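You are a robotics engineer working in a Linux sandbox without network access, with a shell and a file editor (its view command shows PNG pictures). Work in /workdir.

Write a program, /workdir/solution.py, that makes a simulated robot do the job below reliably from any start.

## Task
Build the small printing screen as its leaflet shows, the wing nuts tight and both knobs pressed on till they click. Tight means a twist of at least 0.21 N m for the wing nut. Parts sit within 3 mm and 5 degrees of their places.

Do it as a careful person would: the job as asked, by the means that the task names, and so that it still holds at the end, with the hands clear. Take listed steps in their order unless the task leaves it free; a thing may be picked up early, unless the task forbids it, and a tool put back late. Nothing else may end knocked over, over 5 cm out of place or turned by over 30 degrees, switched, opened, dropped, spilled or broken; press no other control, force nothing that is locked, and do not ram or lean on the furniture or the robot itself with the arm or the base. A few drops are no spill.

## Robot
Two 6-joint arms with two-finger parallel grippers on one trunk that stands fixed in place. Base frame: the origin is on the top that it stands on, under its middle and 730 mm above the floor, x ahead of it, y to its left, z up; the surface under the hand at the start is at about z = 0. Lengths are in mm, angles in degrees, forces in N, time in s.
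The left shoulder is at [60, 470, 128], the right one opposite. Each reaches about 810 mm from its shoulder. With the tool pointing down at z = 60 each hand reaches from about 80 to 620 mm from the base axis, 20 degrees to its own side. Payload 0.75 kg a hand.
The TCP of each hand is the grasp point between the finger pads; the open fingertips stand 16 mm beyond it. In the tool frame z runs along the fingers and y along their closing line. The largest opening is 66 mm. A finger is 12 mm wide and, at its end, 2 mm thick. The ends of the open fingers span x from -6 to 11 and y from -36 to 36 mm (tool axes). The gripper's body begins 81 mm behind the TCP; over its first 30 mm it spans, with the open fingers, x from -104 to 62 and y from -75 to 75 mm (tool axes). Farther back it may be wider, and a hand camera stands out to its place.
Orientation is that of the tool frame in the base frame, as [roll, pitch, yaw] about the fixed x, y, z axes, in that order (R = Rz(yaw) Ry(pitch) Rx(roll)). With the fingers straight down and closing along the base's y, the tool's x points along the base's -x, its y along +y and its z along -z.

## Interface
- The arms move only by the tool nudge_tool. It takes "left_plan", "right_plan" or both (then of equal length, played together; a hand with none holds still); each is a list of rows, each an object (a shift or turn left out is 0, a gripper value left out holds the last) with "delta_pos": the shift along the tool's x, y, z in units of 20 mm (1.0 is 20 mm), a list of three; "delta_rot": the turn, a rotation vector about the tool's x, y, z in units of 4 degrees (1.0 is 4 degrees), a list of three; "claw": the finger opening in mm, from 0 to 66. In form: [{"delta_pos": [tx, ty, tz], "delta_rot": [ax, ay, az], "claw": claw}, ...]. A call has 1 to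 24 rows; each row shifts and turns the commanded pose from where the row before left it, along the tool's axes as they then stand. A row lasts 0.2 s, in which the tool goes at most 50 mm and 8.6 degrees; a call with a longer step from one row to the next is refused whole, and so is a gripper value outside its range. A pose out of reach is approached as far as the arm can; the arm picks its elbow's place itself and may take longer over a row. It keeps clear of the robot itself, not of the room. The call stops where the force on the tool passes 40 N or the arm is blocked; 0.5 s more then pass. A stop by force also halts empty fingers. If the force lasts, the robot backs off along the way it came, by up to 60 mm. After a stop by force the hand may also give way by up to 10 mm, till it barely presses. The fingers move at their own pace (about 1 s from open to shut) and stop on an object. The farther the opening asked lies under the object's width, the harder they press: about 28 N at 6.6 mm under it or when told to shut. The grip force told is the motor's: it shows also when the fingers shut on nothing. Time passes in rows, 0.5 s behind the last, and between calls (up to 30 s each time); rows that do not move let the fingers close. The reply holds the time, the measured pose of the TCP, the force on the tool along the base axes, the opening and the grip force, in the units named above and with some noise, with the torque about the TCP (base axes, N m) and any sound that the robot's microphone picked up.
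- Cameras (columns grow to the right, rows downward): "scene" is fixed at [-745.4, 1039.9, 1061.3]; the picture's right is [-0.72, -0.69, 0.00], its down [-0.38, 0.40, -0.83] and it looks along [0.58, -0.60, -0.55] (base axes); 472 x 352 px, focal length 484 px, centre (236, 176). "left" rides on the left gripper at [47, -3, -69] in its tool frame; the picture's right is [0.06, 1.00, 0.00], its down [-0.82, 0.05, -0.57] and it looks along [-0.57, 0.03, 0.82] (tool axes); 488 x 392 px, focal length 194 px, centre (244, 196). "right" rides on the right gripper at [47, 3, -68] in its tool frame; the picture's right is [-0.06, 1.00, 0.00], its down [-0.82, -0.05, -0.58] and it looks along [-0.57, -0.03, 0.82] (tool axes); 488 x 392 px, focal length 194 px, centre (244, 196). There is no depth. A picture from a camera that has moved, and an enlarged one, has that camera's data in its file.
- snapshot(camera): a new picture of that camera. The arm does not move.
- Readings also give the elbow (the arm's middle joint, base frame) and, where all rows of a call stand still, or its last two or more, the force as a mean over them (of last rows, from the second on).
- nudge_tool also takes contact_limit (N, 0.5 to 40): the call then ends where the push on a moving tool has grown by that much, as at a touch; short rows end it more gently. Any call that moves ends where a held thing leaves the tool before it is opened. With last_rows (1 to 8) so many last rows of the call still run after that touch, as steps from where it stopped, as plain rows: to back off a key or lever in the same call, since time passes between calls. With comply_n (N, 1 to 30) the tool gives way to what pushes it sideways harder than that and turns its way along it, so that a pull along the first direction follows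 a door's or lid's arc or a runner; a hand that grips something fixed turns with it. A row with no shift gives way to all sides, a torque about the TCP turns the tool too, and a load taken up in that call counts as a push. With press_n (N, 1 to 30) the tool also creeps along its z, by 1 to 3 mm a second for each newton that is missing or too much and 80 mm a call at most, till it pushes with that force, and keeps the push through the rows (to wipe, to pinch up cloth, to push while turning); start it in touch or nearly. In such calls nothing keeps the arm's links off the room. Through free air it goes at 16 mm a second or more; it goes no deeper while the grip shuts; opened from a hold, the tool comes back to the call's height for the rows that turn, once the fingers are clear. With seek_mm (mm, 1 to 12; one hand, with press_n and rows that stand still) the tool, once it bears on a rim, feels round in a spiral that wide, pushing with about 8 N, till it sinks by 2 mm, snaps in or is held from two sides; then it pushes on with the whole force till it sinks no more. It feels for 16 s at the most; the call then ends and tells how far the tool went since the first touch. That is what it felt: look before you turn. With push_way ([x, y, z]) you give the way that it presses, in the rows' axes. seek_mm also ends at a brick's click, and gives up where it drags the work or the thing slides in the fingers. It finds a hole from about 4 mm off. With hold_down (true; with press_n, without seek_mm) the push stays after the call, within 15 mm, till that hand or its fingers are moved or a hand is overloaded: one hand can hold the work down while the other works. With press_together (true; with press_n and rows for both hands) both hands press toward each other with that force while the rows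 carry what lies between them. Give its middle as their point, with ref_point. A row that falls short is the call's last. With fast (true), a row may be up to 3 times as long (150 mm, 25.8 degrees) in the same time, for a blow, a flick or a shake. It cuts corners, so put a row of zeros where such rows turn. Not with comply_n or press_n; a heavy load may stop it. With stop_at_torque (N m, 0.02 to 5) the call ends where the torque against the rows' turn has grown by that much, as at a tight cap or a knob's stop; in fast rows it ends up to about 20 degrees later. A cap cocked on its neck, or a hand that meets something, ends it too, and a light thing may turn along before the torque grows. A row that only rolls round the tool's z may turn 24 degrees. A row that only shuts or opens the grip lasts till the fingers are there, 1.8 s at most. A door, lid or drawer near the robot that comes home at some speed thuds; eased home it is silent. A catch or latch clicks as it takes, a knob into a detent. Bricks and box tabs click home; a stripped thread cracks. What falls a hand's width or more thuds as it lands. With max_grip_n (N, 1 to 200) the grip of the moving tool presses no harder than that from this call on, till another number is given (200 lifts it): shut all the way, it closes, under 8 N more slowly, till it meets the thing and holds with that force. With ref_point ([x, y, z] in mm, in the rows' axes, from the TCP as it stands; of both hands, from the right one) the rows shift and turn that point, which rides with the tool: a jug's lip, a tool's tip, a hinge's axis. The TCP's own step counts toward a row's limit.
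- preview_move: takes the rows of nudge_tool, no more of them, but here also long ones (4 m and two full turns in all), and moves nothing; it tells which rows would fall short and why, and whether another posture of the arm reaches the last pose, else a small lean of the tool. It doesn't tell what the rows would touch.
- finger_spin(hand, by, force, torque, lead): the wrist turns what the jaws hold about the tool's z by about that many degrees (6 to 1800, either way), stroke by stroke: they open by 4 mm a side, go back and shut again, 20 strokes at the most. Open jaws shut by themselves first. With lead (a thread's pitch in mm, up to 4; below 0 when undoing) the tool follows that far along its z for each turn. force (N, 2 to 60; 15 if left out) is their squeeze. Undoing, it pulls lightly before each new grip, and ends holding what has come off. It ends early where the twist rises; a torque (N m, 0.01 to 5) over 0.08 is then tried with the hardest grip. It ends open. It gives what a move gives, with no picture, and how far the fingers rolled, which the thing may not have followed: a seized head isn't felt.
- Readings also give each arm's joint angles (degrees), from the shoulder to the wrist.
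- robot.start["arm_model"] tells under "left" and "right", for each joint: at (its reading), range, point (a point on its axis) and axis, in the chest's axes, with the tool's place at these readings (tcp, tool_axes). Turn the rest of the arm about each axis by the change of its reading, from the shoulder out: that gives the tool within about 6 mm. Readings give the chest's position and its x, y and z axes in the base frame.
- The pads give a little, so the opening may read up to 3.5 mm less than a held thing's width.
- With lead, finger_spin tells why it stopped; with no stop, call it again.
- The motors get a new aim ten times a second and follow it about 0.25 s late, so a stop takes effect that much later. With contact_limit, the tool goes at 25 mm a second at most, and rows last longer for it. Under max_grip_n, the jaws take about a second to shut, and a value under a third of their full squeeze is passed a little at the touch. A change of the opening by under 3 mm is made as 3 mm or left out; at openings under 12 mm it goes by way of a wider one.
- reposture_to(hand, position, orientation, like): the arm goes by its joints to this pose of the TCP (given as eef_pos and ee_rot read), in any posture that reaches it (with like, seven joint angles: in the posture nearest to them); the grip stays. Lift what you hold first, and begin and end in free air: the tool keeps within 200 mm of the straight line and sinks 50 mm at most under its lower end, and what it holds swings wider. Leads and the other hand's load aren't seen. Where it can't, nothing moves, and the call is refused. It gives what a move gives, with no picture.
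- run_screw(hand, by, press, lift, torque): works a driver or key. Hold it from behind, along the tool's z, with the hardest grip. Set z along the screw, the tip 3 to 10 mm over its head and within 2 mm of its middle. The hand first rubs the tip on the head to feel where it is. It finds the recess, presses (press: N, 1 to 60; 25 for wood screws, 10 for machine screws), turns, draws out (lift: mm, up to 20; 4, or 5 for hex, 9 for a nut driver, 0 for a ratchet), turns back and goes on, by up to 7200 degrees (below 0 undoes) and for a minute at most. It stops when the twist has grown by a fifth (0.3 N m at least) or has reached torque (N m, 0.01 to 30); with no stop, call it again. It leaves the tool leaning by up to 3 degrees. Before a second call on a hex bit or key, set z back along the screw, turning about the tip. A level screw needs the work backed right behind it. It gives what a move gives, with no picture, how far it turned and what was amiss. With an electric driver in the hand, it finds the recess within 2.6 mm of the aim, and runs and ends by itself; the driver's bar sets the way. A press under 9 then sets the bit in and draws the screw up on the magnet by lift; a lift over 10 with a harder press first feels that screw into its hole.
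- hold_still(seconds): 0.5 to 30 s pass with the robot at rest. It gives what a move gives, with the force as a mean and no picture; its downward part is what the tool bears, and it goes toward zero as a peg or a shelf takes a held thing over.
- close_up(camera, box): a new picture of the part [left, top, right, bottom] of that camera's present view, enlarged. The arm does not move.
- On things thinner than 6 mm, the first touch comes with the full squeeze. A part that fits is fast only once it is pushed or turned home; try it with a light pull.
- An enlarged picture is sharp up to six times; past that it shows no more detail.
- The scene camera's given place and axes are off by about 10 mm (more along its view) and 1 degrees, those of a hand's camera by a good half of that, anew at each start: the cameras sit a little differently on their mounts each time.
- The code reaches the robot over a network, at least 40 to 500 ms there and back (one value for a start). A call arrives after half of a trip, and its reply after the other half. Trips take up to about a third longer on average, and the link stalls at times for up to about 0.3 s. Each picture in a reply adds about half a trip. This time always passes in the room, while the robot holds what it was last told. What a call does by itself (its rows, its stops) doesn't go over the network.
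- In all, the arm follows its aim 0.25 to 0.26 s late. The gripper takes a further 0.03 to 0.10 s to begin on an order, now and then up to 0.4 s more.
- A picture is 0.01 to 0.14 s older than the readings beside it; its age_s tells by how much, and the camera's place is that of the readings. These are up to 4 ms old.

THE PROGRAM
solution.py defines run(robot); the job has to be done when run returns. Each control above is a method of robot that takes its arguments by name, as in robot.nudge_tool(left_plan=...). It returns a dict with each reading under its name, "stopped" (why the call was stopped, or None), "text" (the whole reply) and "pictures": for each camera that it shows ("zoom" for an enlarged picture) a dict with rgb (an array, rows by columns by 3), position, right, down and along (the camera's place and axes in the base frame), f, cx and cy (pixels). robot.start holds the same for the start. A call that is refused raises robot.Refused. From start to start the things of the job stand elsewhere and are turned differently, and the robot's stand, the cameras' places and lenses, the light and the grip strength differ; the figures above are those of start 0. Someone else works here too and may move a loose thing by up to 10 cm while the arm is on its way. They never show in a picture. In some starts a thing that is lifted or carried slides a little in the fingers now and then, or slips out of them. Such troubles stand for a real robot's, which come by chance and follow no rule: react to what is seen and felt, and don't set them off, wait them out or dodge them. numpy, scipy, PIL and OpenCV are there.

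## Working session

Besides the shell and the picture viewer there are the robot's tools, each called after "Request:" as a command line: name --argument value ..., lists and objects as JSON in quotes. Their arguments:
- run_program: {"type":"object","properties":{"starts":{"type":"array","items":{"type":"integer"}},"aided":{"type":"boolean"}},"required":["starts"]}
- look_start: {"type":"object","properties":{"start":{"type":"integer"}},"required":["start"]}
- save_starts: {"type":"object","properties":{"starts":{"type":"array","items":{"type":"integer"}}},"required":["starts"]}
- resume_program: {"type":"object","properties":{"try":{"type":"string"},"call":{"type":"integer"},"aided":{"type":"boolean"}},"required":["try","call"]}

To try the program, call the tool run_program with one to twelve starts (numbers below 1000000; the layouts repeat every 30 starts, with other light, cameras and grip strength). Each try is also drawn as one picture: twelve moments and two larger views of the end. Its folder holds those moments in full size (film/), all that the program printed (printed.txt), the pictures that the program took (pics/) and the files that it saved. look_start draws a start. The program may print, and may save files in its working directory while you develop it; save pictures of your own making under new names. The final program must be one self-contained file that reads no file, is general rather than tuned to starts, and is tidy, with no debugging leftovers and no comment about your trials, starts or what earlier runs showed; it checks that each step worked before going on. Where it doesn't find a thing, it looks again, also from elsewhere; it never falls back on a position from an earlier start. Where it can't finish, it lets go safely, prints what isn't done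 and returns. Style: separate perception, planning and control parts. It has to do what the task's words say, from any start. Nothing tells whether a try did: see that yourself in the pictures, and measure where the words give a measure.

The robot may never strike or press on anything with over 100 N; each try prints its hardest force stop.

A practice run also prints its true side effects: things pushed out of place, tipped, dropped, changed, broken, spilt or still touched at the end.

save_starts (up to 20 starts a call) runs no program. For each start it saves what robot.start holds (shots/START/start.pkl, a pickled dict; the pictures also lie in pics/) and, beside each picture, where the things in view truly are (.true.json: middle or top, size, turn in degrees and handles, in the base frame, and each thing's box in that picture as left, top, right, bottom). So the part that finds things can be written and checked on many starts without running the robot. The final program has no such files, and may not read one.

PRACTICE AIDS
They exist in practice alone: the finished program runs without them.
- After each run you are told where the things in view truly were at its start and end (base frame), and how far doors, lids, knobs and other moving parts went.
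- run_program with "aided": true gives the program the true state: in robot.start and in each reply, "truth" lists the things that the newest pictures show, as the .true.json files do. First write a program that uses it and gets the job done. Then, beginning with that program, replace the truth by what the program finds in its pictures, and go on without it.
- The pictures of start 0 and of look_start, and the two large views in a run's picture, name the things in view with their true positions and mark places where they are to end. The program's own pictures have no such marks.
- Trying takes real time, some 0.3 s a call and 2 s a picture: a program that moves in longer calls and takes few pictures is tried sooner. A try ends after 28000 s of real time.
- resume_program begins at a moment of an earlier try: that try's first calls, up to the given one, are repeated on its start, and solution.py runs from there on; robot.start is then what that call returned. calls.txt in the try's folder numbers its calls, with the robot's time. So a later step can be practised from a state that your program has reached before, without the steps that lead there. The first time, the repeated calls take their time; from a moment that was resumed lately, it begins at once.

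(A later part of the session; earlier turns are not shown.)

```bash
cd /workdir && cat src/e_map.py src/e_stock.py src/f_paths.py src/g_grips.py
```

```text
# ======================================================================================
# Perception: the table seen from above
# ======================================================================================

CELL = 2.0
GRID = np.stack(np.meshgrid(np.arange(-40, 760, CELL), np.arange(-820, 760, CELL), indexing="ij"), -1)


def cells_of(X):
    """Row and column of the map's cells under these points."""
    cells = np.round((np.asarray(X)[..., :2] - GRID[0, 0]) / CELL).astype(int)
    return tuple(np.moveaxis(np.clip(cells, 0, np.array(GRID.shape[:2]) - 1), -1, 0))


def cells_under(T, half_x, half_y):
    mask = np.zeros(GRID.shape[:2], np.uint8)
    corners = (apply(T, flat(rectangle(half_x, half_y), 0))[:, :2] - GRID[0, 0]) / CELL
    return cv2.fillConvexPoly(mask, np.round(corners[:, ::-1]).astype(np.int32), 1) > 0


def distances(mask):
    """How far (mm) each cell is from the mask."""
    return CELL * np.minimum(cv2.distanceTransform((~mask).astype(np.uint8), cv2.DIST_L2, 5), 1e3)


def grown(mask, margin):
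    return distances(mask) <= margin


def opened(mask, width):
    """The parts of a mask that are at least this wide."""
    return grown(distances(~mask) > width / 2, width / 2)


def filled(mask):
    outlines, _ = cv2.findContours(mask.astype(np.uint8), cv2.RETR_EXTERNAL, cv2.CHAIN_APPROX_NONE)
    return cv2.drawContours(np.zeros(mask.shape, np.uint8), outlines, -1, 1, -1) > 0


def tints(picture):
    """Redness, blueness and brightness (all as logarithms) of each pixel; NaN where a finger is."""
    light = np.log(cv2.GaussianBlur(picture.rgb.astype(np.float32), (0, 0), 0.7) + 4)
    tint = np.dstack([light[..., 0] - light[..., 1], light[..., 2] - light[..., 1], light[..., 1]])
    coarse = np.ones(picture.size[::-1] // 4)
    rays = np.c_[(4 * pixels_of(coarse) - picture.centre) / picture.f, np.ones(coarse.size)]
    hidden = picture.hidden(apply(picture.camera, 150 * rays)).reshape(coarse.shape).astype(np.uint8)
    tint[cv2.resize(cv2.dilate(hidden, np.ones((3, 3))), tuple(picture.size)) > 0] = np.nan
    return tint


def table_tint(pictures):
    """The table's redness and blueness: the commonest in these pictures."""
    values = np.concatenate([tints(picture)[::3, ::3, :2].reshape(-1, 2) for picture in pictures])
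    middle = np.nanmedian(values, axis=0)
    for _ in range(4):
        middle = values[np.linalg.norm(values - middle, axis=1) < 0.06].mean(0)
    return middle


def is_wood(red, blue):
    return (red - blue > 0.2) & (red > 0.09) & (red + blue > -0.2)


class TableMap:
    """Tints, less the table's own, of the plane at height z as most of the pictures show it."""

    def __init__(self, pictures, z=7.0):
        X = np.dstack([GRID, np.full(GRID.shape[:2], z)])
        layers = []
        for picture in pictures:
            tint = tints(picture)
            tint[..., :2] -= picture.table_tint
            bare = np.linalg.norm(tint[..., :2], axis=2) < 0.07
            tint[..., 2] -= np.median(tint[..., 2][bare]) if bare.any() else np.nanmedian(tint[..., 2])
            uv = picture.project(X).astype(np.float32) - 0.5
            layer = cv2.remap(tint, uv[..., 0], uv[..., 1], cv2.INTER_LINEAR, borderValue=(np.nan,) * 3)
            layer[unit(picture.camera[:3, 3] - X)[..., 2] < 0.5] = np.nan
            layers.append(layer)
        layers = np.array(layers)
        wooden = is_wood(layers[..., 0], layers[..., 1]).sum(0)
        layers.sort(axis=0)
        count = np.isfinite(layers).sum(0, keepdims=True)
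        middle = sum(np.take_along_axis(layers, np.maximum(k, 0), 0)[0] for k in ((count - 1) // 2, count // 2)) / 2
        self.seen = count[0, ..., 0] > 0
        self.red, self.blue, self.light = np.moveaxis(np.nan_to_num(middle), 2, 0)
        self.wood = is_wood(self.red, self.blue)
        self.solid_wood = wooden > 0.82 * count[0, ..., 0]
        self.bare = self.seen & (np.hypot(self.red, self.blue) < 0.1)

    def board(self):
        """The cells of the washers' rest: wood that is much wider than a bar."""
        wide = opened(filled(self.wood), 84)
        return grown(wide, 24) & filled(self.wood)

    def strips(self, known):
        """Pose and length of each straight wooden strip outside the known cells."""
        found, wood = [], self.solid_wood & ~known
        for _ in range(8):
            labels, stats = cv2.connectedComponentsWithStats(opened(wood, 12).astype(np.uint8))[1:3]
            if len(stats) < 2 or stats[1:, -1].max() * CELL ** 2 < 1800:
                break
            X = GRID[labels == 1 + stats[1:, -1].argmax()]
            angles = np.radians(np.arange(0, 180, 1.5))
            across = X @ [-np.sin(angles), np.cos(angles)]
            lines = [(np.convolve(np.bincount(((a - a.min()) / CELL).astype(int)), np.hanning(19), "same"), a)
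                     for a in across.T]
            k = int(np.argmax([votes.max() for votes, _ in lines]))
            votes, a = lines[k]
            T = flat_pose(*X[np.abs(a - a.min() - CELL * (votes.argmax() + 0.5)) < 16].mean(0), np.degrees(angles[k]))
            steps = np.arange(-270, 271, CELL)
            axis = sum((self.wood & ~known)[cells_of(apply(T, np.c_[steps, 0 * steps + y, steps]))] for y in (-6, 0, 6))
            ends = np.r_[steps[0], steps[np.convolve(axis, np.ones(3), "same") < 3], steps[-1]]
            low, high = ends[ends <= 0].max(), ends[ends >= 0].min()
            found.append((T @ shift(x=(low + high) / 2), high - low - 2 * CELL))
            wood = wood & ~cells_under(found[-1][0], (high - low) / 2 + 6, 21)
        return found

    def spots(self, known):
        """Place and brightness of the grey or black spots outside the known cells, the clearest first."""
        def above_surroundings(values, scale):
            coded = np.clip(128 + values * scale, 0, 255).astype(np.uint8)
            return values - (cv2.medianBlur(coded, 35) - 128.0) / scale
        light = above_surroundings(self.light, 80)
        grey = np.minimum(above_surroundings(self.blue, 400), self.blue + 0.12 * cv2.blur(self.wood * 1.0, (25, 25)))
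        mark = np.clip(grey / 0.08 - 0.25, 0, 1) * (self.red > -0.1)
        mark = np.minimum(mark + np.clip(-light / 0.2 - 1.7, 0, 1) * ~grown(self.wood, 10), 1) * (self.seen & ~known)
        strength = cv2.GaussianBlur(mark, (0, 0), 4) - cv2.GaussianBlur(mark, (0, 0), 12)
        peaks = (strength == cv2.dilate(strength, np.ones((13, 13)))) & (strength > 0.25)
        shade = cv2.GaussianBlur(mark * light, (0, 0), 4) / (cv2.GaussianBlur(mark, (0, 0), 4) + 1e-6)
        return [(GRID[peaks][k], shade[peaks][k]) for k in np.argsort(-strength[peaks])]
# ======================================================================================
# Perception: telling the parts apart and taking stock
# ======================================================================================


def best_fit(pictures, model, starts, spread, search, blockers=()):
    """Tries all starts roughly and goes on with the few best."""
    def merit(fit):
        return fit.quality * min(1.0, fit.count / 60)
    rough = [(fit_model(pictures, model, T, spread, search[:-2], T, blockers), T) for T in starts]
    rough = sorted(rough, key=lambda tried: -merit(tried[0]))[:3]
    return max((fit_model(pictures, model, fit.pose, spread, search[-3:], T, blockers) for fit, T in rough), key=merit)


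def bar_from_strip(pictures, T, length):
    """The bar that a wooden strip on the map is, or None."""
    pictures = sorted(pictures, key=lambda p: norm(p.camera[:3, 3] - T[:3, 3]) + 1e3 * ~p.shows(T[None, :3, 3], 20)[0])[:3]
    fits = []
    for kind in BARS:
        spare = kind.size[0] - length
        if -45 < spare < 110:
            play = max(abs(spare) / 2, 8)
            starts = [T @ shift(x=way * play) @ stance for way in (-1, 0, 1) for stance in kind.stances]
            fit = best_fit(pictures, kind.model, starts, (0.5, 0.5, 4, 8, 8, 1), (7, 5, 3, 2, 1.5))
            upside_down = 0.04 * (tilt_of(fit.pose) > 20)
            fits.append((fit.quality - upside_down - 0.002 * abs(spare), kind, fit.pose))
    quality, kind, T = max(fits, key=lambda fit: fit[0], default=(0, None, None))
    return Part(kind, T) if quality > 0.33 else None


def small_part_at(picture, p, floor, kinds, blockers=()):
    """The small part that an enlarged picture shows near p, or None."""
    fits = []
    for kind in kinds:
        starts = []
        for stance in kind.stances:
            round_about = kind is not NUT and abs(stance[2, 2]) > 0.5
            period = 1 if round_about else 180 if abs(stance[2, 2]) > 0.5 else 360
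            starts += [flat_pose(p[0], p[1], yaw, floor) @ stance for yaw in range(0, period, 30)]
        fits.append((best_fit([picture], kind.model, starts, (3, 3, 30, 10, 10, 2), (7, 5, 3, 1.5, 0.8, 0.4), blockers), kind))
    fit, kind = max(fits, key=lambda found: found[0].quality)
    return Part(kind, fit.pose) if fit.quality > 0.55 else None


def cells_of_part(part, margin):
    foot, half_x, half_y, _ = part.block()
    return cells_under(foot, half_x + margin, half_y + margin)


def large_patches(mask, area):
    labels, stats = cv2.connectedComponentsWithStats(mask.astype(np.uint8))[1:3]
    return mask & (stats[labels, -1] * CELL ** 2 > area)


def rough_part(scene, p, shade):
    """A small part as far as the map tells: dark ones are knobs, those on the rest are washers."""
    floor = scene.floor_under(p)
    kind = KNOB if shade < -0.42 else WASHER if floor == RAIL_TOP else NUT
    return Part(kind, shift(p[0], p[1], floor), seen=False)


def survey_table(scene, room, pictures):
    """Fills in the scene and the room's limits from pictures of the whole table."""
    table = TableMap(pictures)
    panel, board = cells_under(scene.panel, 136, 106), table.board()
    if board.any():
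        middle, (a, b), angle = cv2.minAreaRect(GRID[board].astype(np.float32))
        scene.rest = flat_pose(*middle, angle + 90 * (b > a))
    bulky = opened(table.seen & ~table.bare & ~table.wood & ~panel & ~board, 44)
    bars = [bar_from_strip(pictures, T, length) for T, length in table.strips(grown(bulky, 6) | panel | grown(board, 4))]
    scene.parts = [bar for bar in bars if bar]
    known = panel | grown(board, 4)
    for bar in scene.parts:
        known |= cells_of_part(bar, 12)
    fixed = bulky | large_patches(grown(opened(table.seen & ~table.bare & ~known, 8), 3), 2600)
    room.take_limits(fixed)
    scene.elbow_room = distances(fixed | board | ~table.seen)
    scene.parts += [rough_part(scene, p, shade) for p, shade in table.spots(known & ~board | grown(fixed, 8))
                    if room.on_table(p)]
# ======================================================================================
# Planning: reach and ways
# ======================================================================================


def eased(count):
    """Shares of a way, one for each row, with shorter steps at both ends."""
    steps = np.r_[0.5, np.ones(count - 1), 0.35, 0.15] if count > 1 else np.array([0.6, 0.3, 0.1])
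    return np.cumsum(steps) / steps.sum()


def swing_path(side, q0, q1, step=40.0):
    """Joint angles on a way by the joints, raised where the fingertips would dip under both ends."""
    probe = [forward(side, q) for q in np.linspace(q0, q1, 9)]
    moves = np.abs([pose_error(b, a) for a, b in zip(probe, probe[1:])])
    count = 8 * max(np.linalg.norm(moves[:, :3], axis=1).max() / step, np.linalg.norm(moves[:, 3:], axis=1).max() / 7.3)
    path = []
    for t in eased(int(count) + 1):
        q = q0 + t * (q1 - q0)
        T = forward(side, q)
        dip = probe[0][2, 3] + t * (probe[-1][2, 3] - probe[0][2, 3]) - T[2, 3]
        q[1] -= np.degrees(max(dip, 0) / max(radius_of(side, T[:3, 3]), 150))
        path.append(q)
    return path


class Room:
    """What hands and arms must keep off: the table, the robot's trunk, the leaflet and the side wall."""

    HAND = np.array([(x, y, z) for x in (-104, 62) for y in (-75, 75) for z in (-81, -112)]
                    + [(95, y, z) for y in (-25, 25) for z in (-80, -125)], float)

    def __init__(self):
        self.wall = -575.0
        self.leaflet = (-220.0, 280.0, 550.0)

    def take_limits(self, fixed):
        """Reads the wall's and the leaflet's places from the map of fixed things."""
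        x, y = GRID[:, 0, 0], GRID[0, :, 1]
        walled = (fixed[(x > 250) & (x < 550)].mean(0) > 0.5) & (y < -500)
        self.wall = y[walled].max() + 4 if walled.any() else y[0]
        labels = cv2.connectedComponents(opened(fixed, 20).astype(np.uint8))[1]
        ahead = labels[x > 560][:, np.abs(y) < 300]
        if ahead.any():
            X = GRID[labels == np.bincount(ahead[ahead > 0]).argmax()]
            foot = X[X[:, 0] < X[:, 0].min() + 70]
            self.leaflet = (foot[:, 1].min(), foot[:, 1].max(), X[:, 0].min())

    def on_table(self, p):
        """Whether a point lies on the part of the table that the arms work on."""
        return p[0] > 40 and self.wall + 8 < p[1] < 560 and min(radius_of(side, p) for side in SHOULDER) < 690

    def clearance(self, side, q):
        T, points, _ = chain(side, q)
        hand = apply(T, self.HAND)
        shoulder_back = SHOULDER[side] + rot_z(q[0]) @ rot_y(q[1]) @ (-25, 0, 320)

        def from_trunk(X):
            return np.hypot(X[:, 0] + 94, np.maximum(np.abs(X[:, 1]) - 183, 0)).min() - 94
        X = np.vstack([hand, apply(T, [(0, 0, FINGERTIP)]), points[3] + (40, 0, 0)])
        right, left, front = self.leaflet
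        leaflet = np.max([X[:, 1] - left - 10, right - 10 - X[:, 1], front + 0.5 * X[:, 2] - X[:, 0], X[:, 2] - 290], axis=0)
        return min(hand[:, 2].min() - 4, leaflet.min(),
                   from_trunk(np.linspace(points[2], points[3], 12)) - 126,
                   from_trunk(apply(T, [(-60, 0, -173), (18, 0, -119)])) - 90,
                   hand[:, 1].min() - self.wall - 8, points[3, 1] - self.wall - 60,
                   shoulder_back[1] - self.wall - 15)

    def reachable(self, side, tool, margin=7.0):
        q = solve_joints(side, tool)
        return within_limits(q, margin) and self.clearance(side, q) > margin


def from_shoulder(side, azimuth, radius, z, turn=0.0, lean=0.0):
    """A tool pose by its bearing (toward the other arm) and distance from the shoulder."""
    azimuth *= -1 if side == "left" else 1
    p = SHOULDER[side] * (1, 1, 0) + rot_z(azimuth) @ (radius, 0, z)
    return tool_pose(p, azimuth + turn, lean)


def bearing(side, p):
    return heading(np.asarray(p)[:2] - SHOULDER[side][:2])


def radius_of(side, p):
    return norm(np.asarray(p)[:2] - SHOULDER[side][:2])


def panel_views(room, side, centre, count=9):
    """Tool poses that show the panel from postures as unlike as may be."""
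    options = []
    for turn, lean, bank, distance in itertools.product(range(-150, 151, 50), (-35, -15, 0, 20), (-22, 0, 22), (150, 230)):
        outward = bearing(side, centre)
        R = rot_z(outward) @ rot_y(lean) @ rot_x(bank) @ tool_pose((0, 0, 0), turn)[:3, :3]
        T = pose(R, centre - R @ (47 - 0.13 * (distance + 69), 0, distance))
        if T[2, 3] > 115 and room.reachable(side, T, 12) and apply(T, Room.HAND)[:, 2].min() > 150:
            options.append((solve_joints(side, T), T, distance))
    if not options:
        return []
    scale = np.array([10, 20, 25, 30, 25, 90])
    chosen = [min(options, key=lambda o: abs(o[0][5]) + abs(o[0][3]) + abs(o[0][4] - 65) - o[2])]
    while len(chosen) < min(count, len(options)):
        chosen.append(max(options, key=lambda o: min(norm((o[0] - c[0]) / scale) for c in chosen)))
    tour = [chosen.pop(0)]
    while chosen:
        tour.append(chosen.pop(int(np.argmin([np.abs(c[0] - tour[-1][0]).sum() for c in chosen]))))
    return [T for _, T, _ in tour]
# ======================================================================================
# Planning: how to take a part so that it can be put where it belongs
# ======================================================================================

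TIP_CORNERS = np.array([(-1.2, 0, 15.3), (8.6, 0, 15.6)])
HAND_SKIN = np.array([(x, y, z) for x in (-104, -60, -20, 20, 62) for y in (-75, -38, 0, 38, 75) for z in (-81, -112)]
                     + [(x, y, -76) for x in (65, 88) for y in (-22, 0, 22)], float)


def finger_skin(opening):
    """Points on the fingers' inner and outer edges."""
    points = []
    for back in (0, 6, 12, 18, 26, 36, 50):
        for x in (-1.2 - 0.36 * back, PAD_MIDDLE, 8.6 + 0.19 * back):
            points += [(x, way * (opening / 2 + y), FINGERTIP - back) for way in (1, -1) for y in (0, 1.6 + 0.47 * back)]
    return np.array(points)


def pinch(point, yaw, lean, low, pad=PAD_MIDDLE):
    """The tool's pose with the point between the pads and the fingers' lowest corner at height `low`."""
    tool = tool_pose(point, yaw, lean) @ shift(x=-pad)
    return tool @ shift(z=(low - apply(tool, TIP_CORNERS)[:, 2].min()) / tool[2, 2])


class Grip:
    """A way to take a part: the part's pose in the tool's frame, its width there, and the opening before."""

    def __init__(self, part, tool, width, spare, cost, lean=0.0):
        self.held = inverse(tool) @ part.pose
        self.width, self.opening, self.cost, self.lean = width, width + 2 * spare, cost, lean

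    def tool_for(self, T):
        return T @ inverse(self.held)


def grips_of(scene, part):
    """All the ways to take a part as it rests now."""
    kind, T = part.kind, part.pose
    floor = scene.floor_under(part.middle, [part])
    leans = (0, 12, -12, 22, -22, 32, 40)
    grips = []
    if kind in BARS:
        width = 28 if abs(T[2, 2]) > 0.7 else 20
        for flip, lean, offset in itertools.product((0, 180), leans, (0, 20, -20, 40, -40)):
            point = apply(T, (offset, 0, 10))
            grips.append(Grip(part, pinch(point, yaw_of(T) + flip, lean, floor + 3.5), width, 6,
                              0.4 * abs(lean) + 0.5 * abs(offset), lean))
    elif abs(T[2, 2]) < 0.5:
        point, width = (apply(T, (0, 0, 13)), 33) if kind is NUT else (apply(T, (0, 0, 22)), 28)
        low = floor + (2.0 if kind is NUT else 6.0)
        for flip, lean in itertools.product((0, 180), leans + (-28,)):
            grips.append(Grip(part, pinch(point, heading(T[:3, 2]) + flip, lean, low), width, 6, 0.2 * abs(lean), lean))
    elif kind is NUT:
        for flip, lean in itertools.product((90, -90), leans):
            point = apply(T, (0, 0, 13))
            tool = pinch(point, yaw_of(T) + flip, lean, floor + 3.5, 0.0 if lean == 0 else PAD_MIDDLE)
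            grips.append(Grip(part, tool, 33, 5, 0.4 * abs(lean), lean))
    else:
        on_rail = kind is WASHER and floor == RAIL_TOP
        point = apply(T, kind.middle if kind is WASHER else (0, 0, 22))
        low = floor - 2.5 if on_rail else floor if kind is WASHER else max(point[2] - 8, floor + 2)
        yaws = yaw_of(scene.rest) + np.array([0, 180]) if on_rail else range(0, 360, 30)
        for yaw, lean in itertools.product(yaws, leans):
            grips.append(Grip(part, pinch(point, yaw, lean, low), kind.size[0], 6, 0.4 * abs(lean), lean))
    return grips


def strain(room, side, tool, rise=45.0):
    """How awkward it is to come down to a pose from `rise` above it; infinite where that can't be done."""
    if not (room.reachable(side, tool, 5) and room.reachable(side, shift(z=rise) @ tool, 5)):
        return np.inf
    q = solve_joints(side, tool)
    return 0.2 * max(60 - q[2], 0) + 0.03 * abs(q[5]) + 0.03 * abs(q[3]) + 0.3 * max(30 - q[4], 0)


def crowding(tool, opening, blocks):
    """A cost for fingers or hand that come near other things; infinite where they would touch."""
    gap = min(gap_to_blocks(apply(tool, finger_skin(opening)), blocks), gap_to_blocks(apply(tool, HAND_SKIN), blocks) - 2)
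    return np.inf if gap < 1 else 2.0 * max(7 - gap, 0)


class Transfer:
    """One arm takes a part with a grip and sets it at a goal."""

    def __init__(self, side, part, grip, goal, cost):
        self.side, self.part, self.grip, self.goal, self.cost = side, part, grip, goal, cost


def usable_grips(scene, room, side, part):
    """The grips that this arm can take, with their costs, the cheapest first."""
    blocks, usable = scene.blocks([part]), []
    for grip in grips_of(scene, part):
        tool = grip.tool_for(part.pose)
        cost = grip.cost + strain(room, side, tool)
        if cost < np.inf:
            usable.append((cost + crowding(tool, grip.opening, blocks), grip))
    return sorted((pair for pair in usable if pair[0] < np.inf), key=lambda pair: pair[0])


def best_transfer(room, side, part, grips, goals):
    """The cheapest pairing of a grip with one of the (cost, pose) goals, or None."""
    best = None
    for grip_cost, grip in grips:
        for goal_cost, goal in goals:
            cost = grip_cost + goal_cost
            if best is None or cost < best.cost:
                cost += strain(room, side, grip.tool_for(goal))
                if cost < (best.cost if best else np.inf):
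                    best = Transfer(side, part, grip, goal, cost)
    return best


def turns_of(kind):
    """The turns about the upright axis that leave a part as good as it was."""
    return [pose(rot_z(yaw)) for yaw in range(0, 360, 180 if kind in BARS else 30)]
```

```bash
cd /workdir && cat src/h_arm.py src/i_skills.py src/j_job.py
```

```text
# ======================================================================================
# Control: one arm
# ======================================================================================


COMPLIANCE = np.array([0.126, 0.126, 0.115, 0.7, 0.43, 1.0])


class Blocked(Exception):
    """A move could not be planned, or was stopped on its way."""


def read_pose(reply, side):
    R = Rotation.from_euler("xyz", reply[side + "_ee_rot"], degrees=True).as_matrix()
    return pose(R, reply[side + "_eef_pos"])


class Arm:
    """Moves a hand to true poses, making up for the joints' offsets and their friction."""

    JOINT_SETS = [np.array(s, bool) for s in itertools.product((0, 1), repeat=6) if any(s)]

    def __init__(self, robot, side, room):
        self.robot, self.side, self.room = robot, side, room
        self.take(robot.start)
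        self.calibration = Calibration(side, self.read, camera_pose(robot.start["pictures"][side]))
        self.command = self.read
        self.aim = self.q
        self.sounds, self.table_tint = "", np.zeros(2)
        self.part, self.held = None, None
        first = robot.start["pictures"][side]
        self.lens = (first["f"], np.array([first["cx"], first["cy"]]), np.array(first["rgb"].shape[1::-1], float))

    def take(self, reply):
        side = self.side
        self.reply = {key: value for key, value in reply.items() if key != "pictures"}
        self.read = read_pose(reply, side)
        self.gap, self.squeeze = reply[side + "_finger_gap"], reply[side + "_finger_force"]
        rough = np.array(reply[side + "_joint angles"])[[0, 1, 3, 4, 5, 6]] * JOINT_SIGN[side]
        weight = 1 / np.array([0.08, 0.08, 0.08, 0.04, 0.04, 0.04])
        J = jacobian(side, rough) * weight[:, None]
        miss = weight * pose_error(self.read, forward(side, rough))
        self.q = rough + np.linalg.solve(J.T @ J + np.eye(6) / 0.04 ** 2, J.T @ miss)

    @property
    def tool(self):
        return self.calibration.tool(self.q)

    def slack(self, q):
        """Middle and half width of the range of commands within which a joint stays at q."""
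        load = gravity_load(self.side, q)
        middle = np.array([0, -0.2, 0, 0, 0, 0]) - load * COMPLIANCE
        return middle, np.array([0.17, 0.23 + 0.081 * abs(load[1]), 0.47, 0.2, 0.28, 0.17])

    def joints(self, tool):
        q = self.calibration.joints(tool)
        if not within_limits(q):
            raise Blocked("a pose is out of reach")
        return q

    def rows_to(self, aims):
        """Rows for a list of joint commands, split where a step is too long for one row."""
        rows, command, last = [], self.command, self.aim
        for aim in aims:
            for parts in itertools.count(1):
                poses = [command] + [forward(self.side, q) for q in np.linspace(last, aim, parts + 1)[1:]]
                steps = [inverse(a) @ b for a, b in zip(poses, poses[1:])]
                turns = [vector_of(step[:3, :3]) for step in steps]
                if max(norm(step[:3, 3]) for step in steps) < 48 and max(map(norm, turns)) < 8.3:
                    break
                if parts > 60:
                    raise Blocked("the command is too far from the joints")
            rows += [({"delta_pos": (step[:3, 3] / 20).tolist(), "delta_rot": (turn / 4).tolist()}, end, q)
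                     for step, turn, end, q in zip(steps, turns, poses[1:], np.linspace(last, aim, parts + 1)[1:])]
            command, last = poses[-1], aim
        return rows

    def play(self, rows, **options):
        reply = self.robot.nudge_tool(**{self.side + "_plan": rows}, **options)
        self.take(reply)
        self.sounds += " ".join(str(value) for key, value in reply.items() if "sound" in key)
        return reply["stopped"] or ("out of reach" in reply["text"] and "the hand fell short of a pose")

    def send(self, aims, rest=0, claw=None, check=False, **options):
        """Plays joint commands; raises Blocked where the robot stops them."""
        rows = self.rows_to(aims)
        rows += [({}, *(rows[-1][1:] if rows else (self.command, self.aim)))] * rest
        if claw is not None:
            rows[0] = (dict(rows[0][0], claw=float(claw)), *rows[0][1:])
        for k in range(0, len(rows), 24):
            batch = rows[k:k + 24]
            plan = [row for row, _, _ in batch]
            if check and "would fall short" in self.robot.preview_move(**{self.side + "_plan": plan})["text"]:
                raise Blocked("a move would fall short")
            stopped = self.play(plan, **options)
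            self.command, self.aim = batch[-1][1:]
            if stopped:
                self.command, self.aim = self.read, self.q
                raise Blocked(stopped)

    def follow(self, path, rest=0, claw=None):
        """Goes through joint readings; each command leads its joint by the friction."""
        aims, last, lead = [], self.q, np.zeros(6)
        for q in path:
            middle, half = self.slack(q)
            lead = np.where(np.abs(q - last) > 0.02, np.sign(q - last), lead)
            last = np.where(np.abs(q - last) > 0.02, q, last)
            aims.append(q + middle + 0.85 * lead * half)
        self.send(aims, rest, claw, check=norm(path[-1] - self.q) > 8)

    def sync(self):
        """Makes the robot's command known, by a short move up in free air."""
        goal = shift(z=15) @ self.read
        turn = Rotation.from_matrix(goal[:3, :3]).as_euler("xyz", degrees=True)
        self.take(self.robot.reposture_to(hand=self.side, position=goal[:3, 3].tolist(), orientation=turn.tolist(),
                                          like=list(self.reply[self.side + "_joint angles"])))
        self.command, self.aim = goal, solve_joints(self.side, goal)

    def line(self, goal, step=10.0, rest=0, claw=None):
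        """A straight move that slows down toward its end."""
        start = self.tool
        miss = pose_error(goal, start)
        count = int(np.ceil(max(norm(miss[:3]) / step, norm(miss[3:]) / 5, 1)))
        self.follow([self.joints(blend(start, goal, t)) for t in eased(count)], rest, claw)

    def swing(self, goal, step=40.0, rest=0, claw=None):
        """A move round the shoulder, for long ways at a safe height."""
        path = swing_path(self.side, self.q, self.joints(goal), step)
        ends = min(self.room.clearance(self.side, q) for q in (self.q, path[-1]))
        if min(self.room.clearance(self.side, q) for q in path) < min(ends, 0) - 5:
            raise Blocked("no clear way to a pose")
        self.follow(path, rest, claw)

    def lift_to(self, z, step=15.0):
        tool = self.tool
        if tool[2, 3] < z - 3:
            self.line(shift(z=z - tool[2, 3]) @ tool, step)

    def settle(self, goal, across=0.5, height=1.0, tilt=1.2, yaw=1.0, tries=6):
        """Nudges the fewest and finest joints till the tool is within these limits of the goal."""
        limits = np.array([across, across, height, tilt, tilt, yaw])
        extra, joints = np.zeros((2, 6)), np.arange(6)
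        for attempt in range(tries + 1):
            miss = pose_error(goal, self.tool) / limits
            worst = max(norm(miss[:2]), abs(miss[2]), norm(miss[3:5]), abs(miss[5]))
            if worst < 1 or attempt == tries:
                return worst
            J = jacobian(self.side, self.q) / limits[:, None]
            turn = min((self.joint_step(J, miss, chosen) for chosen in self.JOINT_SETS), key=lambda s: s[0])[1]
            way, start = np.sign(turn), self.q
            middle, half = self.slack(start)
            edge = start + middle + way * (half + extra[(way > 0) * 1, joints])
            count = int(np.clip(np.ceil(np.abs(turn).max() / 0.3), 1, 6))
            self.send([edge + 0.9 * turn * t for t in np.arange(1, count + 1) / count], rest=1)
            gone = (self.q - start) * way
            short = np.abs(turn) - gone
            extra[(way > 0) * 1, joints] += np.abs(way) * np.where(
                gone < 0.03, np.clip(0.7 * short, 0.05, 0.2), np.clip(0.5 * short, -0.15, 0.15))

    @staticmethod
    def joint_step(J, miss, chosen):
        """The turn of the chosen joints that best removes a miss, and the miss to be expected after it."""
        turn = np.zeros(6)
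        turn[chosen] = np.linalg.solve(J[:, chosen].T @ J[:, chosen] + 0.05 * np.eye(chosen.sum()),
                                       J[:, chosen].T @ miss)
        scatter = np.minimum(0.1, 0.04 + 0.4 * np.abs(turn)) * chosen * np.linalg.norm(J, axis=0)
        return np.sum((J @ turn - miss) ** 2) + np.sum(scatter ** 2), turn

    def dip(self, depth, force=0.0, rows=3):
        """Lowers the tool by the shoulder alone, which keeps it on its line, then presses with this force."""
        goal = self.q.copy()
        goal[1] += depth / -jacobian(self.side, self.q)[2, 1]
        middle, half = self.slack(goal)
        start, end = self.aim, goal + middle + (0, half[1], 0, 0, 0, 0) + self.give(goal, force)
        self.send([start + (end - start) * t for t in np.arange(1, rows + 1) / rows], rest=1)

    def give(self, q, force):
        """How far the commands must lead the joints for the tool to press down with this force."""
        return -COMPLIANCE * np.degrees(jacobian(self.side, q)[2]) * force / 1000

    def set_grip(self, opening, force=200.0):
        stopped = self.play([{"claw": float(opening)}, {}], max_grip_n=force)
        if stopped:
            self.command, self.aim = self.read, self.q
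        return self.gap

    def picture_of(self, data, blockers=()):
        q = self.calibration.joints_of_picture(data)
        tool = self.calibration.tool(q)
        picture = Picture(data, tool @ self.calibration.mount(), finger_blockers(tool, self.gap) + list(blockers))
        picture.q, picture.tool, picture.table_tint = q, tool, self.table_tint
        return picture

    def look(self):
        return self.picture_of(self.robot.snapshot(camera=self.side)["pictures"][self.side])

    def enlarged(self, points, camera):
        """The data of a close-up that holds these points, as seen from this camera pose."""
        focus, centre, size = self.lens
        Y = apply(inverse(camera), points)
        uv = np.clip(focus * Y[:, :2] / np.maximum(Y[:, 2:], 1) + centre, 0, size)
        half = size / 2 * np.clip(((uv.max(0) - uv.min(0) + 6) / size).max(), 1 / 6, 1)
        middle = np.clip((uv.max(0) + uv.min(0)) / 2, half, size - half)
        box = np.r_[middle - half, middle + half].tolist()
        return self.robot.close_up(camera=self.side, box=box)["pictures"]["zoom"]

    def look_closely(self, points):
        return self.picture_of(self.enlarged(points, self.tool @ self.calibration.mount()))
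# ======================================================================================
# Control: taking, carrying and placing parts
# ======================================================================================

CARRY_HEIGHT = 62.0
PIN_HEIGHT = {LONG_BAR: STUD_TOP - PANEL_TOP, SHORT_BAR: STUD_TOP - PANEL_TOP - 10, WASHER: STUD_TOP - FRAME_TOP,
              NUT: STUD_TOP - FRAME_TOP - WASHER_HEIGHT, KNOB: PEG_HEIGHT}


class Missed(Exception):
    """A step did not turn out as planned; the part must be looked for and tried again."""


class Hand:
    """The skills of one arm."""

    def __init__(self, arm, scene):
        self.arm, self.scene, self.side, self.room = arm, scene, arm.side, arm.room
        self.part, self.held, self.width = None, None, 0.0

    def lowest_points(self):
        points = finger_skin(self.arm.gap)[:12]
        return points if self.part is None else np.vstack([points, apply(self.held, self.part.kind.corners)])

    def raised(self, tool, height=CARRY_HEIGHT):
        """The pose over this one at which fingers and load are at least this high."""
        return shift(z=max(0, height - apply(tool, self.lowest_points())[:, 2].min())) @ tool

    def travel(self, goal, claw=None):
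        """Goes up, over everything, and down to the goal."""
        arm = self.arm
        miss = pose_error(goal, arm.tool)
        if norm(miss[:2]) > 15 or norm(miss[3:]) > 8:
            if self.raised(arm.tool)[2, 3] > arm.tool[2, 3] + 4:
                arm.line(self.raised(arm.tool))
            arm.swing(self.raised(goal), 30.0, claw=claw)
        if norm(pose_error(goal, arm.tool)) > 2.5 or claw is not None and abs(arm.gap - claw) > 2:
            arm.line(goal, claw=claw)

    def around(self, T, kind, margin=9.0):
        return apply(T, kind.middle + (kind.corners - kind.middle) * (1 + 2 * margin / kind.size))

    def check_pose(self, part):
        """Fits a part's pose anew from where the hand is; tells whether it was there."""
        kind = part.kind
        picture = self.arm.look() if kind in BARS else self.arm.look_closely(self.around(part.pose, kind))
        others = self.scene.blockers([part])
        search = (7, 5, 3, 2, 1.2) if kind in BARS else (6, 4, 2.5, 1.5, 0.8, 0.4)
        starts = [part.pose @ shift(x=x) for x in ((0, -7, 7) if kind in BARS else (0,))]
        fit = best_fit([picture], kind.model, starts, (1, 1, 6, 6, 6, 2), search, others)
        keep('check', picture, (kind.model, fit.pose))
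        note('check', kind.name, fit.quality, fit.count, pose_error(fit.pose, part.pose))
        if fit.quality > 0.5:
            part.pose, part.seen_closely = fit.pose, True
        return fit.quality > 0.5

    def take(self, part, grip):
        """Takes a part, after a last look at it from just above."""
        arm = self.arm
        self.travel(shift(z=45) @ grip.tool_for(part.pose), grip.opening)
        before = part.pose
        if not self.check_pose(part):
            raise Missed("the part is not where it was")
        tool = shift(*(part.middle - apply(before, part.kind.middle))) @ grip.tool_for(before)
        if part.kind in BARS or part.kind is NUT:
            turn = pose(rot_z(pose_error(part.pose, before)[5]))
            tool = shift(*part.middle) @ turn @ shift(*-part.middle) @ tool
        arm.line(shift(z=6) @ tool, 12)
        arm.settle(shift(z=6) @ tool, 1.0, 3.0, 2.0, 2.0, 2)
        arm.line(tool, 4)
        note('at grip', pose_error(tool, arm.tool))
        arm.set_grip(0)
        note('gripped', arm.gap, arm.squeeze, pose_error(tool, arm.tool))
        self.part, self.held, self.width = part, inverse(arm.tool) @ part.pose, arm.gap
        self.held[1, 3] -= apply(self.held, part.kind.middle)[1]
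        if not -5 < arm.gap - grip.width < 2.5:
            raise Missed("the fingers did not close on the part")
        arm.line(self.raised(arm.tool))
        self.check_hold()

    def check_hold(self):
        if abs(self.arm.gap - self.width) > 2.5:
            raise Missed("the part slipped out")

    def measure_hold(self, pictures):
        """Fits where the part sits between the fingers."""
        kind = self.part.kind
        pictures = [picture.relative_to(picture.tool) for picture in pictures]
        fit = fit_model(pictures, kind.model, self.held, (2, 6, 3, 4, 1, 4), (5, 3, 2, 1.2, 0.7, 0.4))
        keep('hold', pictures[-1], (kind.model, fit.pose))
        note('hold', fit.quality, fit.count, pose_error(fit.pose, self.held))
        self.held = fit.pose
        return fit.quality

    def measure_panel(self, pictures, spread=5.0):
        """Fits the panel's pose as this arm sees it from here."""
        scene = self.scene
        blockers = scene.blockers([self.part])
        if self.part:
            blockers.append((self.part.kind.model, self.arm.tool @ self.held, 0.7))
        fit = fit_model(pictures, PANEL, scene.panel, (0.5, 0.5, 3, spread, spread, 2), (5, 3, 2, 1.2, 0.7, 0.4), None, blockers)
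        keep('panel', pictures[0], (PANEL, fit.pose))
        note('panel', fit.quality, fit.count, pose_error(fit.pose, scene.panel))
        if fit.quality > 0.5:
            scene.move_panel(fit.pose)
        return fit.quality

    def aim(self, seat):
        """Looks at the held part and its seat together; `seat` is its goal in the panel's frame."""
        kind, arm = self.part.kind, self.arm
        self.travel(shift(z=PIN_HEIGHT[kind] + 32) @ self.scene.panel @ seat @ inverse(self.held))
        self.check_hold()
        now, goal = arm.tool @ self.held, self.scene.panel @ seat
        if kind in BARS:
            end = (kind.size[0] / 2 - 14) * -np.sign(self.held[0, 0])
            points = [apply(T @ shift(x=end), WASHER.corners * (1.5, 1.5, 10)) for T in (now, goal)]
        else:
            points = [self.around(now, kind, 5), apply(goal, WASHER.corners * (1.2, 1.2, 5))]
        pictures = [arm.look(), arm.look_closely(np.vstack(points))]
        self.measure_hold(pictures)
        self.measure_panel(pictures)

    def height_over(self, seat):
        """How far the held part is above its seat."""
        return pose_error(self.arm.tool @ self.held, self.scene.panel @ seat)[2]

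    def line_up(self, seat, clear=3.5):
        """Brings the held part to just above the pins, so that a dip will set it on them."""
        arm = self.arm
        touching = shift(z=PIN_HEIGHT[self.part.kind]) @ self.scene.panel @ seat @ inverse(self.held)
        q = arm.joints(touching)
        q[1] += clear / jacobian(self.side, q)[2, 1]
        ready = arm.calibration.tool(q)
        arm.line(ready, 8)
        fine = 0.2 if self.part.kind in BARS else 3.0
        worst = arm.settle(ready, 0.45, 1.2, 0.8 if self.part.kind in BARS else 1.5, fine, 8)
        note('lined up', worst, pose_error(ready, arm.tool))

    def let_go(self, spare=6.0):
        arm = self.arm
        self.part.pose = arm.tool @ self.held
        arm.set_grip(min(self.width + 2 + 2 * spare, 66))
        self.part = None
        arm.line(self.raised(arm.tool))
# ======================================================================================
# The job
# ======================================================================================

SURVEY_VIEWS = ((8, 290, 0, -14), (8, 390, 0, 0), (8, 480, 0, 12), (33, 480, 0, 12), (60, 480, 0, 12), (66, 390, 0, 0),
                (37, 390, 0, 0), (37, 290, 0, -14), (66, 290, 0, -14), (55, 330, 140, 0), (25, 330, 150, 0))


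class Job:
    def __init__(self, robot):
        self.robot, self.room, self.scene = robot, Room(), Scene()
        self.arms = {side: Arm(robot, side, self.room) for side in SHOULDER}

    def park(self, arm):
        arm.lift_to(130)
        arm.swing(from_shoulder(arm.side, 14, 320, 230))

    def stencil_in_first_pictures(self):
        """Roughly where the panel lies, from the picture that shows most of its stencil."""
        patches = []
        for data in self.robot.start["pictures"].values():
            picture = Picture(data, camera_pose(data))
            mask = stencil_mask(picture)
            if mask.sum() > 100:
                middle, length, width, _ = footprint(picture, mask, PANEL_TOP)
                patches += [(length * width, middle)] * bool(length < 260)
        return np.r_[max(patches, key=lambda patch: patch[0])[1], 0]

    def learn_camera_mount(self, arm):
        for opening in (36, 28, 44):
            arm.set_grip(opening)
            around_fingers = np.array([(x, y, z) for x, z in ((26, 16), (-22, 5)) for y in (-42, 42)])
            if arm.calibration.fit_mount(arm.enlarged(around_fingers, arm.calibration.given_mount), arm.gap) > 0.75:
                break
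        arm.set_grip(66)

    def get_ready(self):
        """Learns both arms' errors by looking at the panel from many postures."""
        centre, sightings = self.stencil_in_first_pictures(), []
        for arm in self.arms.values():
            arm.sync()
            self.park(arm)
        for arm in self.arms.values():
            for k, view in enumerate(panel_views(self.room, arm.side, centre)):
                try:
                    arm.swing(view, rest=1)
                except Blocked:
                    arm.sync()
                    continue
                if k == 0:
                    self.learn_camera_mount(arm)
                picture = arm.look()
                fit = find_panel(picture, (4, 4, 4, 30, 30, 20), self.scene.panel)
                if fit:
                    sightings.append(Sighting(arm.calibration, picture.q, picture.camera, fit))
                    self.scene.panel, _ = calibrate([a.calibration for a in self.arms.values()], sightings)
            self.park(arm)

    def survey(self):
        pictures = []
        for arm in self.arms.values():
            taken = []
            for azimuth, radius, turn, lean in SURVEY_VIEWS:
                try:
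                    arm.swing(from_shoulder(arm.side, azimuth, radius, 220, turn * JOINT_SIGN[arm.side][0], lean), rest=1)
                except Blocked:
                    continue
                taken.append(arm.look())
            arm.table_tint = table_tint(taken)
            for picture in taken:
                picture.table_tint = arm.table_tint
            pictures += taken
            self.park(arm)
        survey_table(self.scene, self.room, pictures)
```

```bash
cd /workdir && cat dev/build.py dev/wrap.py dev/t_bar.py dev/t_start.py dev/dv.py dev/layouts.py; ls runs | tail -30; ls shots | head -40
```

```text
import sys,glob,base64,os,re
parts=sorted(glob.glob('/workdir/src/*.py'))
extra=[a for a in sys.argv[1:] if a.endswith('.py')]
txt='\n\n'.join(open(p).read().rstrip('\n')+'\n' for p in parts)
open('/workdir/dev/sol.py','w').write(txt+'\n\ndef note(*a): pass\ndef keep(*a): pass\ndef checkpoint(*a): pass\n')
for a in sys.argv[1:]:
    if a.endswith('.bin'):
        n=int(os.path.basename(a).split('_')[1]); print('resume',a.split('/')[-2],'call',n)
        txt+=f"\nCALL0={n}\nSTATE={base64.b64encode(open(a,'rb').read())!r}\n"
for e in extra: txt+='\n\n'+open(e).read()
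if 'final' in sys.argv:
    txt=''.join(l for l in txt.splitlines(True) if not re.match(r'\s*(note|keep|checkpoint)\(',l))
if 'lib' not in sys.argv: open('/workdir/solution.py','w').write(txt)
import pickle as _pk, traceback as _tb, io as _io, base64 as _b64, zlib as _zl
class _Proxy:
    def __init__(s,r): s._r=r; s.start=r.start; s.Refused=r.Refused; s.log=[]; s.f=open('replies.txt','w'); s.n=globals().get('CALL0',0); s.truth={}
    def __getattr__(s,name):
        fn=getattr(s._r,name)
        def call(**kw):
            try: r=fn(**kw)
            except s._r.Refused as e:
                s.n+=1; s.f.write(f"{s.n} {name} REFUSED {e}\n"); raise
            s.n+=1; s.log.append((name,kw,{k:v for k,v in r.items() if k!='pictures'})); s.clock=r.get('clock')
            if name not in('snapshot','close_up','preview_move'):
                keep=[l for l in r['text'].split('\n') if not any(l.startswith(p) for p in ('left_','right_','chest','clock'))]
                side='left' if 'left_plan' in kw or kw.get('hand')=='left' else 'right'
                s.f.write(f"{s.n} {name[:5]} {side[0]} t={r.get('clock')} n={len(kw.get(side+'_plan',[]))} { {k:v for k,v in kw.items() if 'plan' not in k and k not in ('like','hand')} or ''} p={r.get(side+'_eef_pos')} F={r.get(side+'_contact_force')} M={r.get(side+'_moment')} gap={r.get(side+'_finger_gap')} {r.get(side+'_finger_force')} {[l[:300] for l in keep if 'allow a turn' not in l and not l.startswith('truth')] or ''}\n"); s.f.flush()
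            return r
        return call
class _P(_pk.Pickler):
    def persistent_id(s,o):
        if isinstance(o,_Proxy): return 'robot'
        if isinstance(o,Kind): return 'kind:'+o.name
        if isinstance(o,type) and globals().get(o.__name__) is o and o.__module__==Kind.__module__: return 'class:'+o.__name__
class _U(_pk.Unpickler):
    def persistent_load(s,k):
        if k=='robot': return globals().get('PROXY')
        if k.startswith('kind:'): return [x for x in LEAFLET_ORDER if x.name==k[5:]][0]
        return globals()[k[6:]]
def _plain(o):
    if isinstance(o,_Proxy): return ('@robot',)
    if isinstance(o,Kind): return ('@kind',o.name)
    if id(o) in _memo: return ('@ref',id(o))
    if type(o).__name__ in globals() and hasattr(o,'__dict__') and not isinstance(o,np.ndarray):
        _memo.add(id(o)); return ('@obj',type(o).__name__,id(o),{k:_plain(v) for k,v in o.__dict__.items()})
    if isinstance(o,dict): return {k:_plain(v) for k,v in o.items() if k not in('truth','text','arm_model')}
    if isinstance(o,list): return [_plain(v) for v in o]
    if isinstance(o,np.ndarray) and o.size>50000 and o.dtype==np.float32: return np.round(o).astype(np.int16)
    return o
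def _build(o):
    if isinstance(o,tuple) and o and isinstance(o[0],str):
        if o[0]=='@robot': return globals().get('PROXY')
        if o[0]=='@kind': return [x for x in LEAFLET_ORDER if x.name==o[1]][0]
        if o[0]=='@ref': return _objs[o[1]]
        if o[0]=='@obj':
            x=object.__new__(globals()[o[1]]); _objs[o[2]]=x; x.__dict__.update({k:_build(v) for k,v in o[3].items()}); return x
    if isinstance(o,dict): return {k:_build(v) for k,v in o.items()}
    if isinstance(o,list): return [_build(v) for v in o]
    return o
_objs={}
def checkpoint(job,name=''):
    globals()['_memo']=set()
    open(f'ck_{PROXY.n:04d}_{name}.bin','wb').write(_zl.compress(_pk.dumps(_plain(job))))
def restored(data=None):
    return _build(_pk.loads(_zl.decompress(data or _b64.b64decode(STATE))))
def note(*a):
    np.set_printoptions(precision=1,suppress=True,linewidth=200)
    PROXY.f.write('# '+' '.join(str(round(float(x),2)) if isinstance(x,(float,np.floating)) else str(x) for x in a)+'\n'); PROXY.f.flush()
def keep(name,picture,*items):
    img=(255*(picture.rgb[...,::-1]/255.)**.8).astype(np.uint8)
    for j,(m,T) in enumerate(items):
        X,al,w=edge_samples(picture,m,T,(),150)
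        for p in picture.project(apply(T,X)): cv2.circle(img,tuple(int(round((v-.5)*16)) for v in p),12,[(0,0,255),(255,0,255),(0,255,255),(255,80,0)][j%4],-1,cv2.LINE_AA,4)
    cv2.putText(img,f'{PROXY.n} {name}',(3,14),0,.5,(0,255,255)); cv2.imwrite(f'k_{PROXY.n:04d}_{name}.jpg',img)
    _pk.dump((picture.camera,picture.tool if hasattr(picture,'tool') else None,[T for m,T in items]),open(f'k_{PROXY.n:04d}_{name}.pkl','wb'))
_run=globals().get('run')
def run(robot):
    P=_Proxy(robot); globals()['PROXY']=P
    try: _run(P)
    except Exception: print(_tb.format_exc()[-700:]); P.f.write(_tb.format_exc())
    finally: _pk.dump(P.log,open('calls.pkl','wb'))
def mount_test(job,H,kind,part,seat):
    sc=job.scene; arm=H.arm
    goals=[(0,sc.seat_pose(kind,seat)@t) for t in turns_of(kind)]
    tr=best_transfer(job.room,H.side,part,usable_grips(sc,job.room,H.side,part),goals)
    note('transfer',tr.cost,tr.grip.lean); S=inverse(sc.panel)@tr.goal
    H.take(part,tr.grip); H.aim(S); H.line_up(S)
    def st(t): note(t,pose_error(arm.tool@H.held,sc.panel@S),arm.aim-arm.q-arm.slack(arm.q)[0])
    arm.dip(H.height_over(S)-PIN_HEIGHT[kind]+4); st('dip')
    if H.height_over(S)<PIN_HEIGHT[kind]-2.2:
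        arm.line(sc.panel@S@inverse(H.held),5); st('down')
        arm.dip(1.5); st('seated')
    H.let_go(); part.seat=seat; part.pose=sc.panel@S
    H.check_pose(part); H.measure_panel([arm.look()])
def run(robot):
    job=restored(); sc=job.scene
    L,R=[Hand(job.arms[s],sc) for s in ('left','right')]
    for seat,part in enumerate(sc.loose(LONG_BAR)): mount_test(job,L,LONG_BAR,part,seat)
    job.park(L.arm); checkpoint(job,'long')
    seat=int(np.argmin([sc.seat_pose(SHORT_BAR,k)[1,3] for k in (0,1)]))
    mount_test(job,R,SHORT_BAR,sc.loose(SHORT_BAR)[1],seat); job.park(R.arm); checkpoint(job,'short')
def run(robot):
    job=Job(robot); job.get_ready(); job.survey(); checkpoint(job,'survey')
    print([(p.kind.name[:2],*p.middle[:2].round().astype(int).tolist()) for p in job.scene.parts],job.room.wall,job.room.leaflet)
import sys,pickle,json,glob,time,os,subprocess
subprocess.run(['python3','/workdir/dev/build.py','lib'])
sys.path.insert(0,'/workdir/dev')
from sol import *
np.set_printoptions(precision=2,suppress=True,linewidth=200)
def load(png):
    d=json.load(open(png[:-4]+'.json')); d['rgb']=cv2.imread(png)[...,::-1]; return d
def draw(pic,items,k=2,blockers=(),gamma=.8,img=None):
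    if img is None:
        img=cv2.resize((255*(pic.rgb[...,::-1]/255.)**gamma).astype(np.uint8),None,fx=k,fy=k,interpolation=cv2.INTER_CUBIC)
    for j,(m,T) in enumerate(items):
        X,al,w=edge_samples(pic,m,T,blockers)
        for p in pic.project(apply(T,X)): cv2.circle(img,tuple(int(round((v*k-.5)*16)) for v in p),14,[(0,0,255),(255,0,255),(0,255,255),(255,80,0)][j%4],-1,cv2.LINE_AA,4)
    return img
def sheet(ims,cols,out='/workdir/pics/m.png',scale=1):
    h=max(i.shape[0] for i in ims);w=max(i.shape[1] for i in ims)
    S=np.zeros((h*((len(ims)+cols-1)//cols),w*cols,3),np.uint8)
    for k,i in enumerate(ims): S[k//cols*h:k//cols*h+i.shape[0],k%cols*w:k%cols*w+i.shape[1]]=i
    cv2.imwrite(out,cv2.resize(S,None,fx=scale,fy=scale,interpolation=cv2.INTER_AREA))
def read_pose(r,s): return pose(Rotation.from_euler('xyz',r[s+'_ee_rot'],degrees=True).as_matrix(),r[s+'_eef_pos'])
def cal_of(L,side):
    c=Calibration(side,np.eye(4),L['cals'][side][0]); c.seen_mount,c.errors=L['cals'][side][1:]; return c
def pic_of(c,d,gap):
    q=c.joints_of_picture(d); T=c.tool(q); p=Picture(d,T@c.mount(),finger_blockers(T,gap)); p.q,p.tool,p.side=q,T,c.side; return p
def survey(folder):
    L=pickle.load(open(folder+'/log.pkl','rb')); C={s:cal_of(L,s) for s in ('left','right')}
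    truth={}
    for t in L['truth']:
        if 'centre' in t: truth[t['name'],tuple(t['centre'])]=t
    return [pic_of(C[s],d,g) for s,d,g in L['survey']],list(truth.values()),L
SURVEYS=sorted(glob.glob('/workdir/runs/019_start*'))+['/workdir/runs/018_start0','/workdir/runs/018_start3']
import sys; sys.path.insert(0,'/workdir/dev')
from dv import *
def layout(n):
    T={}
    for f in glob.glob(f'/workdir/shots/{n}/pics/*.true.json'):
        d=json.load(open(f))
        for t in (d if isinstance(d,list) else d['things']):
            if 'centre' in t and 'size' in t: T[t['name'],tuple(t['centre'])]=t
    return list(T.values())
COL={'stencil panel':(200,120,0),'long frame bar':(0,140,220),'short frame bar':(0,200,120),'washer':(90,90,90),'wing nut':(0,0,255),'lifting knob':(0,0,0),'washer rest':(30,60,130)}
def plan_view(things,k=.25,extra=()):
    im=np.full((int(800*k),int(1400*k),3),255,np.uint8)
    P=lambda x,y:(int((700-y)*k),int((750-x)*k))
    for s,sg in (('left',-1),('right',1)):
        c=SHOULDER[s]; pts=[P(*(c+rot_z(sg*a)@(r,0,0))[:2]) for r,A in ((545,range(-40,76,5)),(200,range(75,-41,-5))) for a in A]
        cv2.polylines(im,[np.array(pts)],True,(200,200,200),1)
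    for t in things:
        T=flat_pose(*t['centre'][:2],t.get('yaw',0)); pts=apply(T,flat(rectangle(t['size'][0]/2,t['size'][1]/2),0))
        a=np.array([P(*p[:2]) for p in pts]); c=COL.get(t['name'],(160,160,160))
        cv2.fillPoly(im,[a],c) if t['size'][1]<40 else cv2.polylines(im,[a],True,c,1)
    for poly,c in extra: cv2.polylines(im,[np.array([P(*p[:2]) for p in poly])],True,c,1)
    cv2.rectangle(im,(0,0),im.shape[1::-1],(0,0,0),1)
    return im
if __name__=='__main__':
    ims=[]
    for n in range(30):
        im=plan_view(layout(n)); cv2.putText(im,str(n),(3,14),0,.5,(0,0,0)); ims.append(im)
    sheet(ims,5)
012_start0
012_start7
013_start7
014_start0
014_start1
014_start2
014_start3
015_start0
015_start26
015_start3
016_start0
017_start0
018_start0
018_start26
018_start3
019_start1
019_start14
019_start19
019_start2
019_start25
019_start26
019_start4
019_start7
019_start9
020_start0
020_start20
021_start0
022_start0
023_start0
024_start0
0
1
10
11
12
13
14
15
16
17
18
19
2
20
21
22
23
24
25
26
27
28
29
3
4
5
6
7
8
9
```

```bash
cd /workdir && python3 dev/layouts.py && ls runs/024_start0 | head -50 && ls start0 start0/pics
```

```text
calls.pkl
calls.txt
ck_0204_long.bin
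ck_0238_short.bin
film
film.png
k_0152_check.jpg
k_0152_check.pkl
k_0161_hold.jpg
k_0161_hold.pkl
k_0161_panel.jpg
k_0161_panel.pkl
k_0174_check.jpg
k_0174_check.pkl
k_0175_panel.jpg
k_0175_panel.pkl
k_0179_check.jpg
k_0179_check.pkl
k_0189_hold.jpg
k_0189_hold.pkl
k_0189_panel.jpg
k_0189_panel.pkl
k_0199_check.jpg
k_0199_check.pkl
k_0200_panel.jpg
k_0200_panel.pkl
k_0208_check.jpg
k_0208_check.pkl
k_0220_hold.jpg
k_0220_hold.pkl
k_0220_panel.jpg
k_0220_panel.pkl
k_0233_check.jpg
k_0233_check.pkl
k_0234_panel.jpg
k_0234_panel.pkl
pics
printed.txt
replies.txt
solution.py
start0:
pics

start0/pics:
000_left.json
000_left.png
000_right.json
000_right.png
000_scene.json
000_scene.png
```

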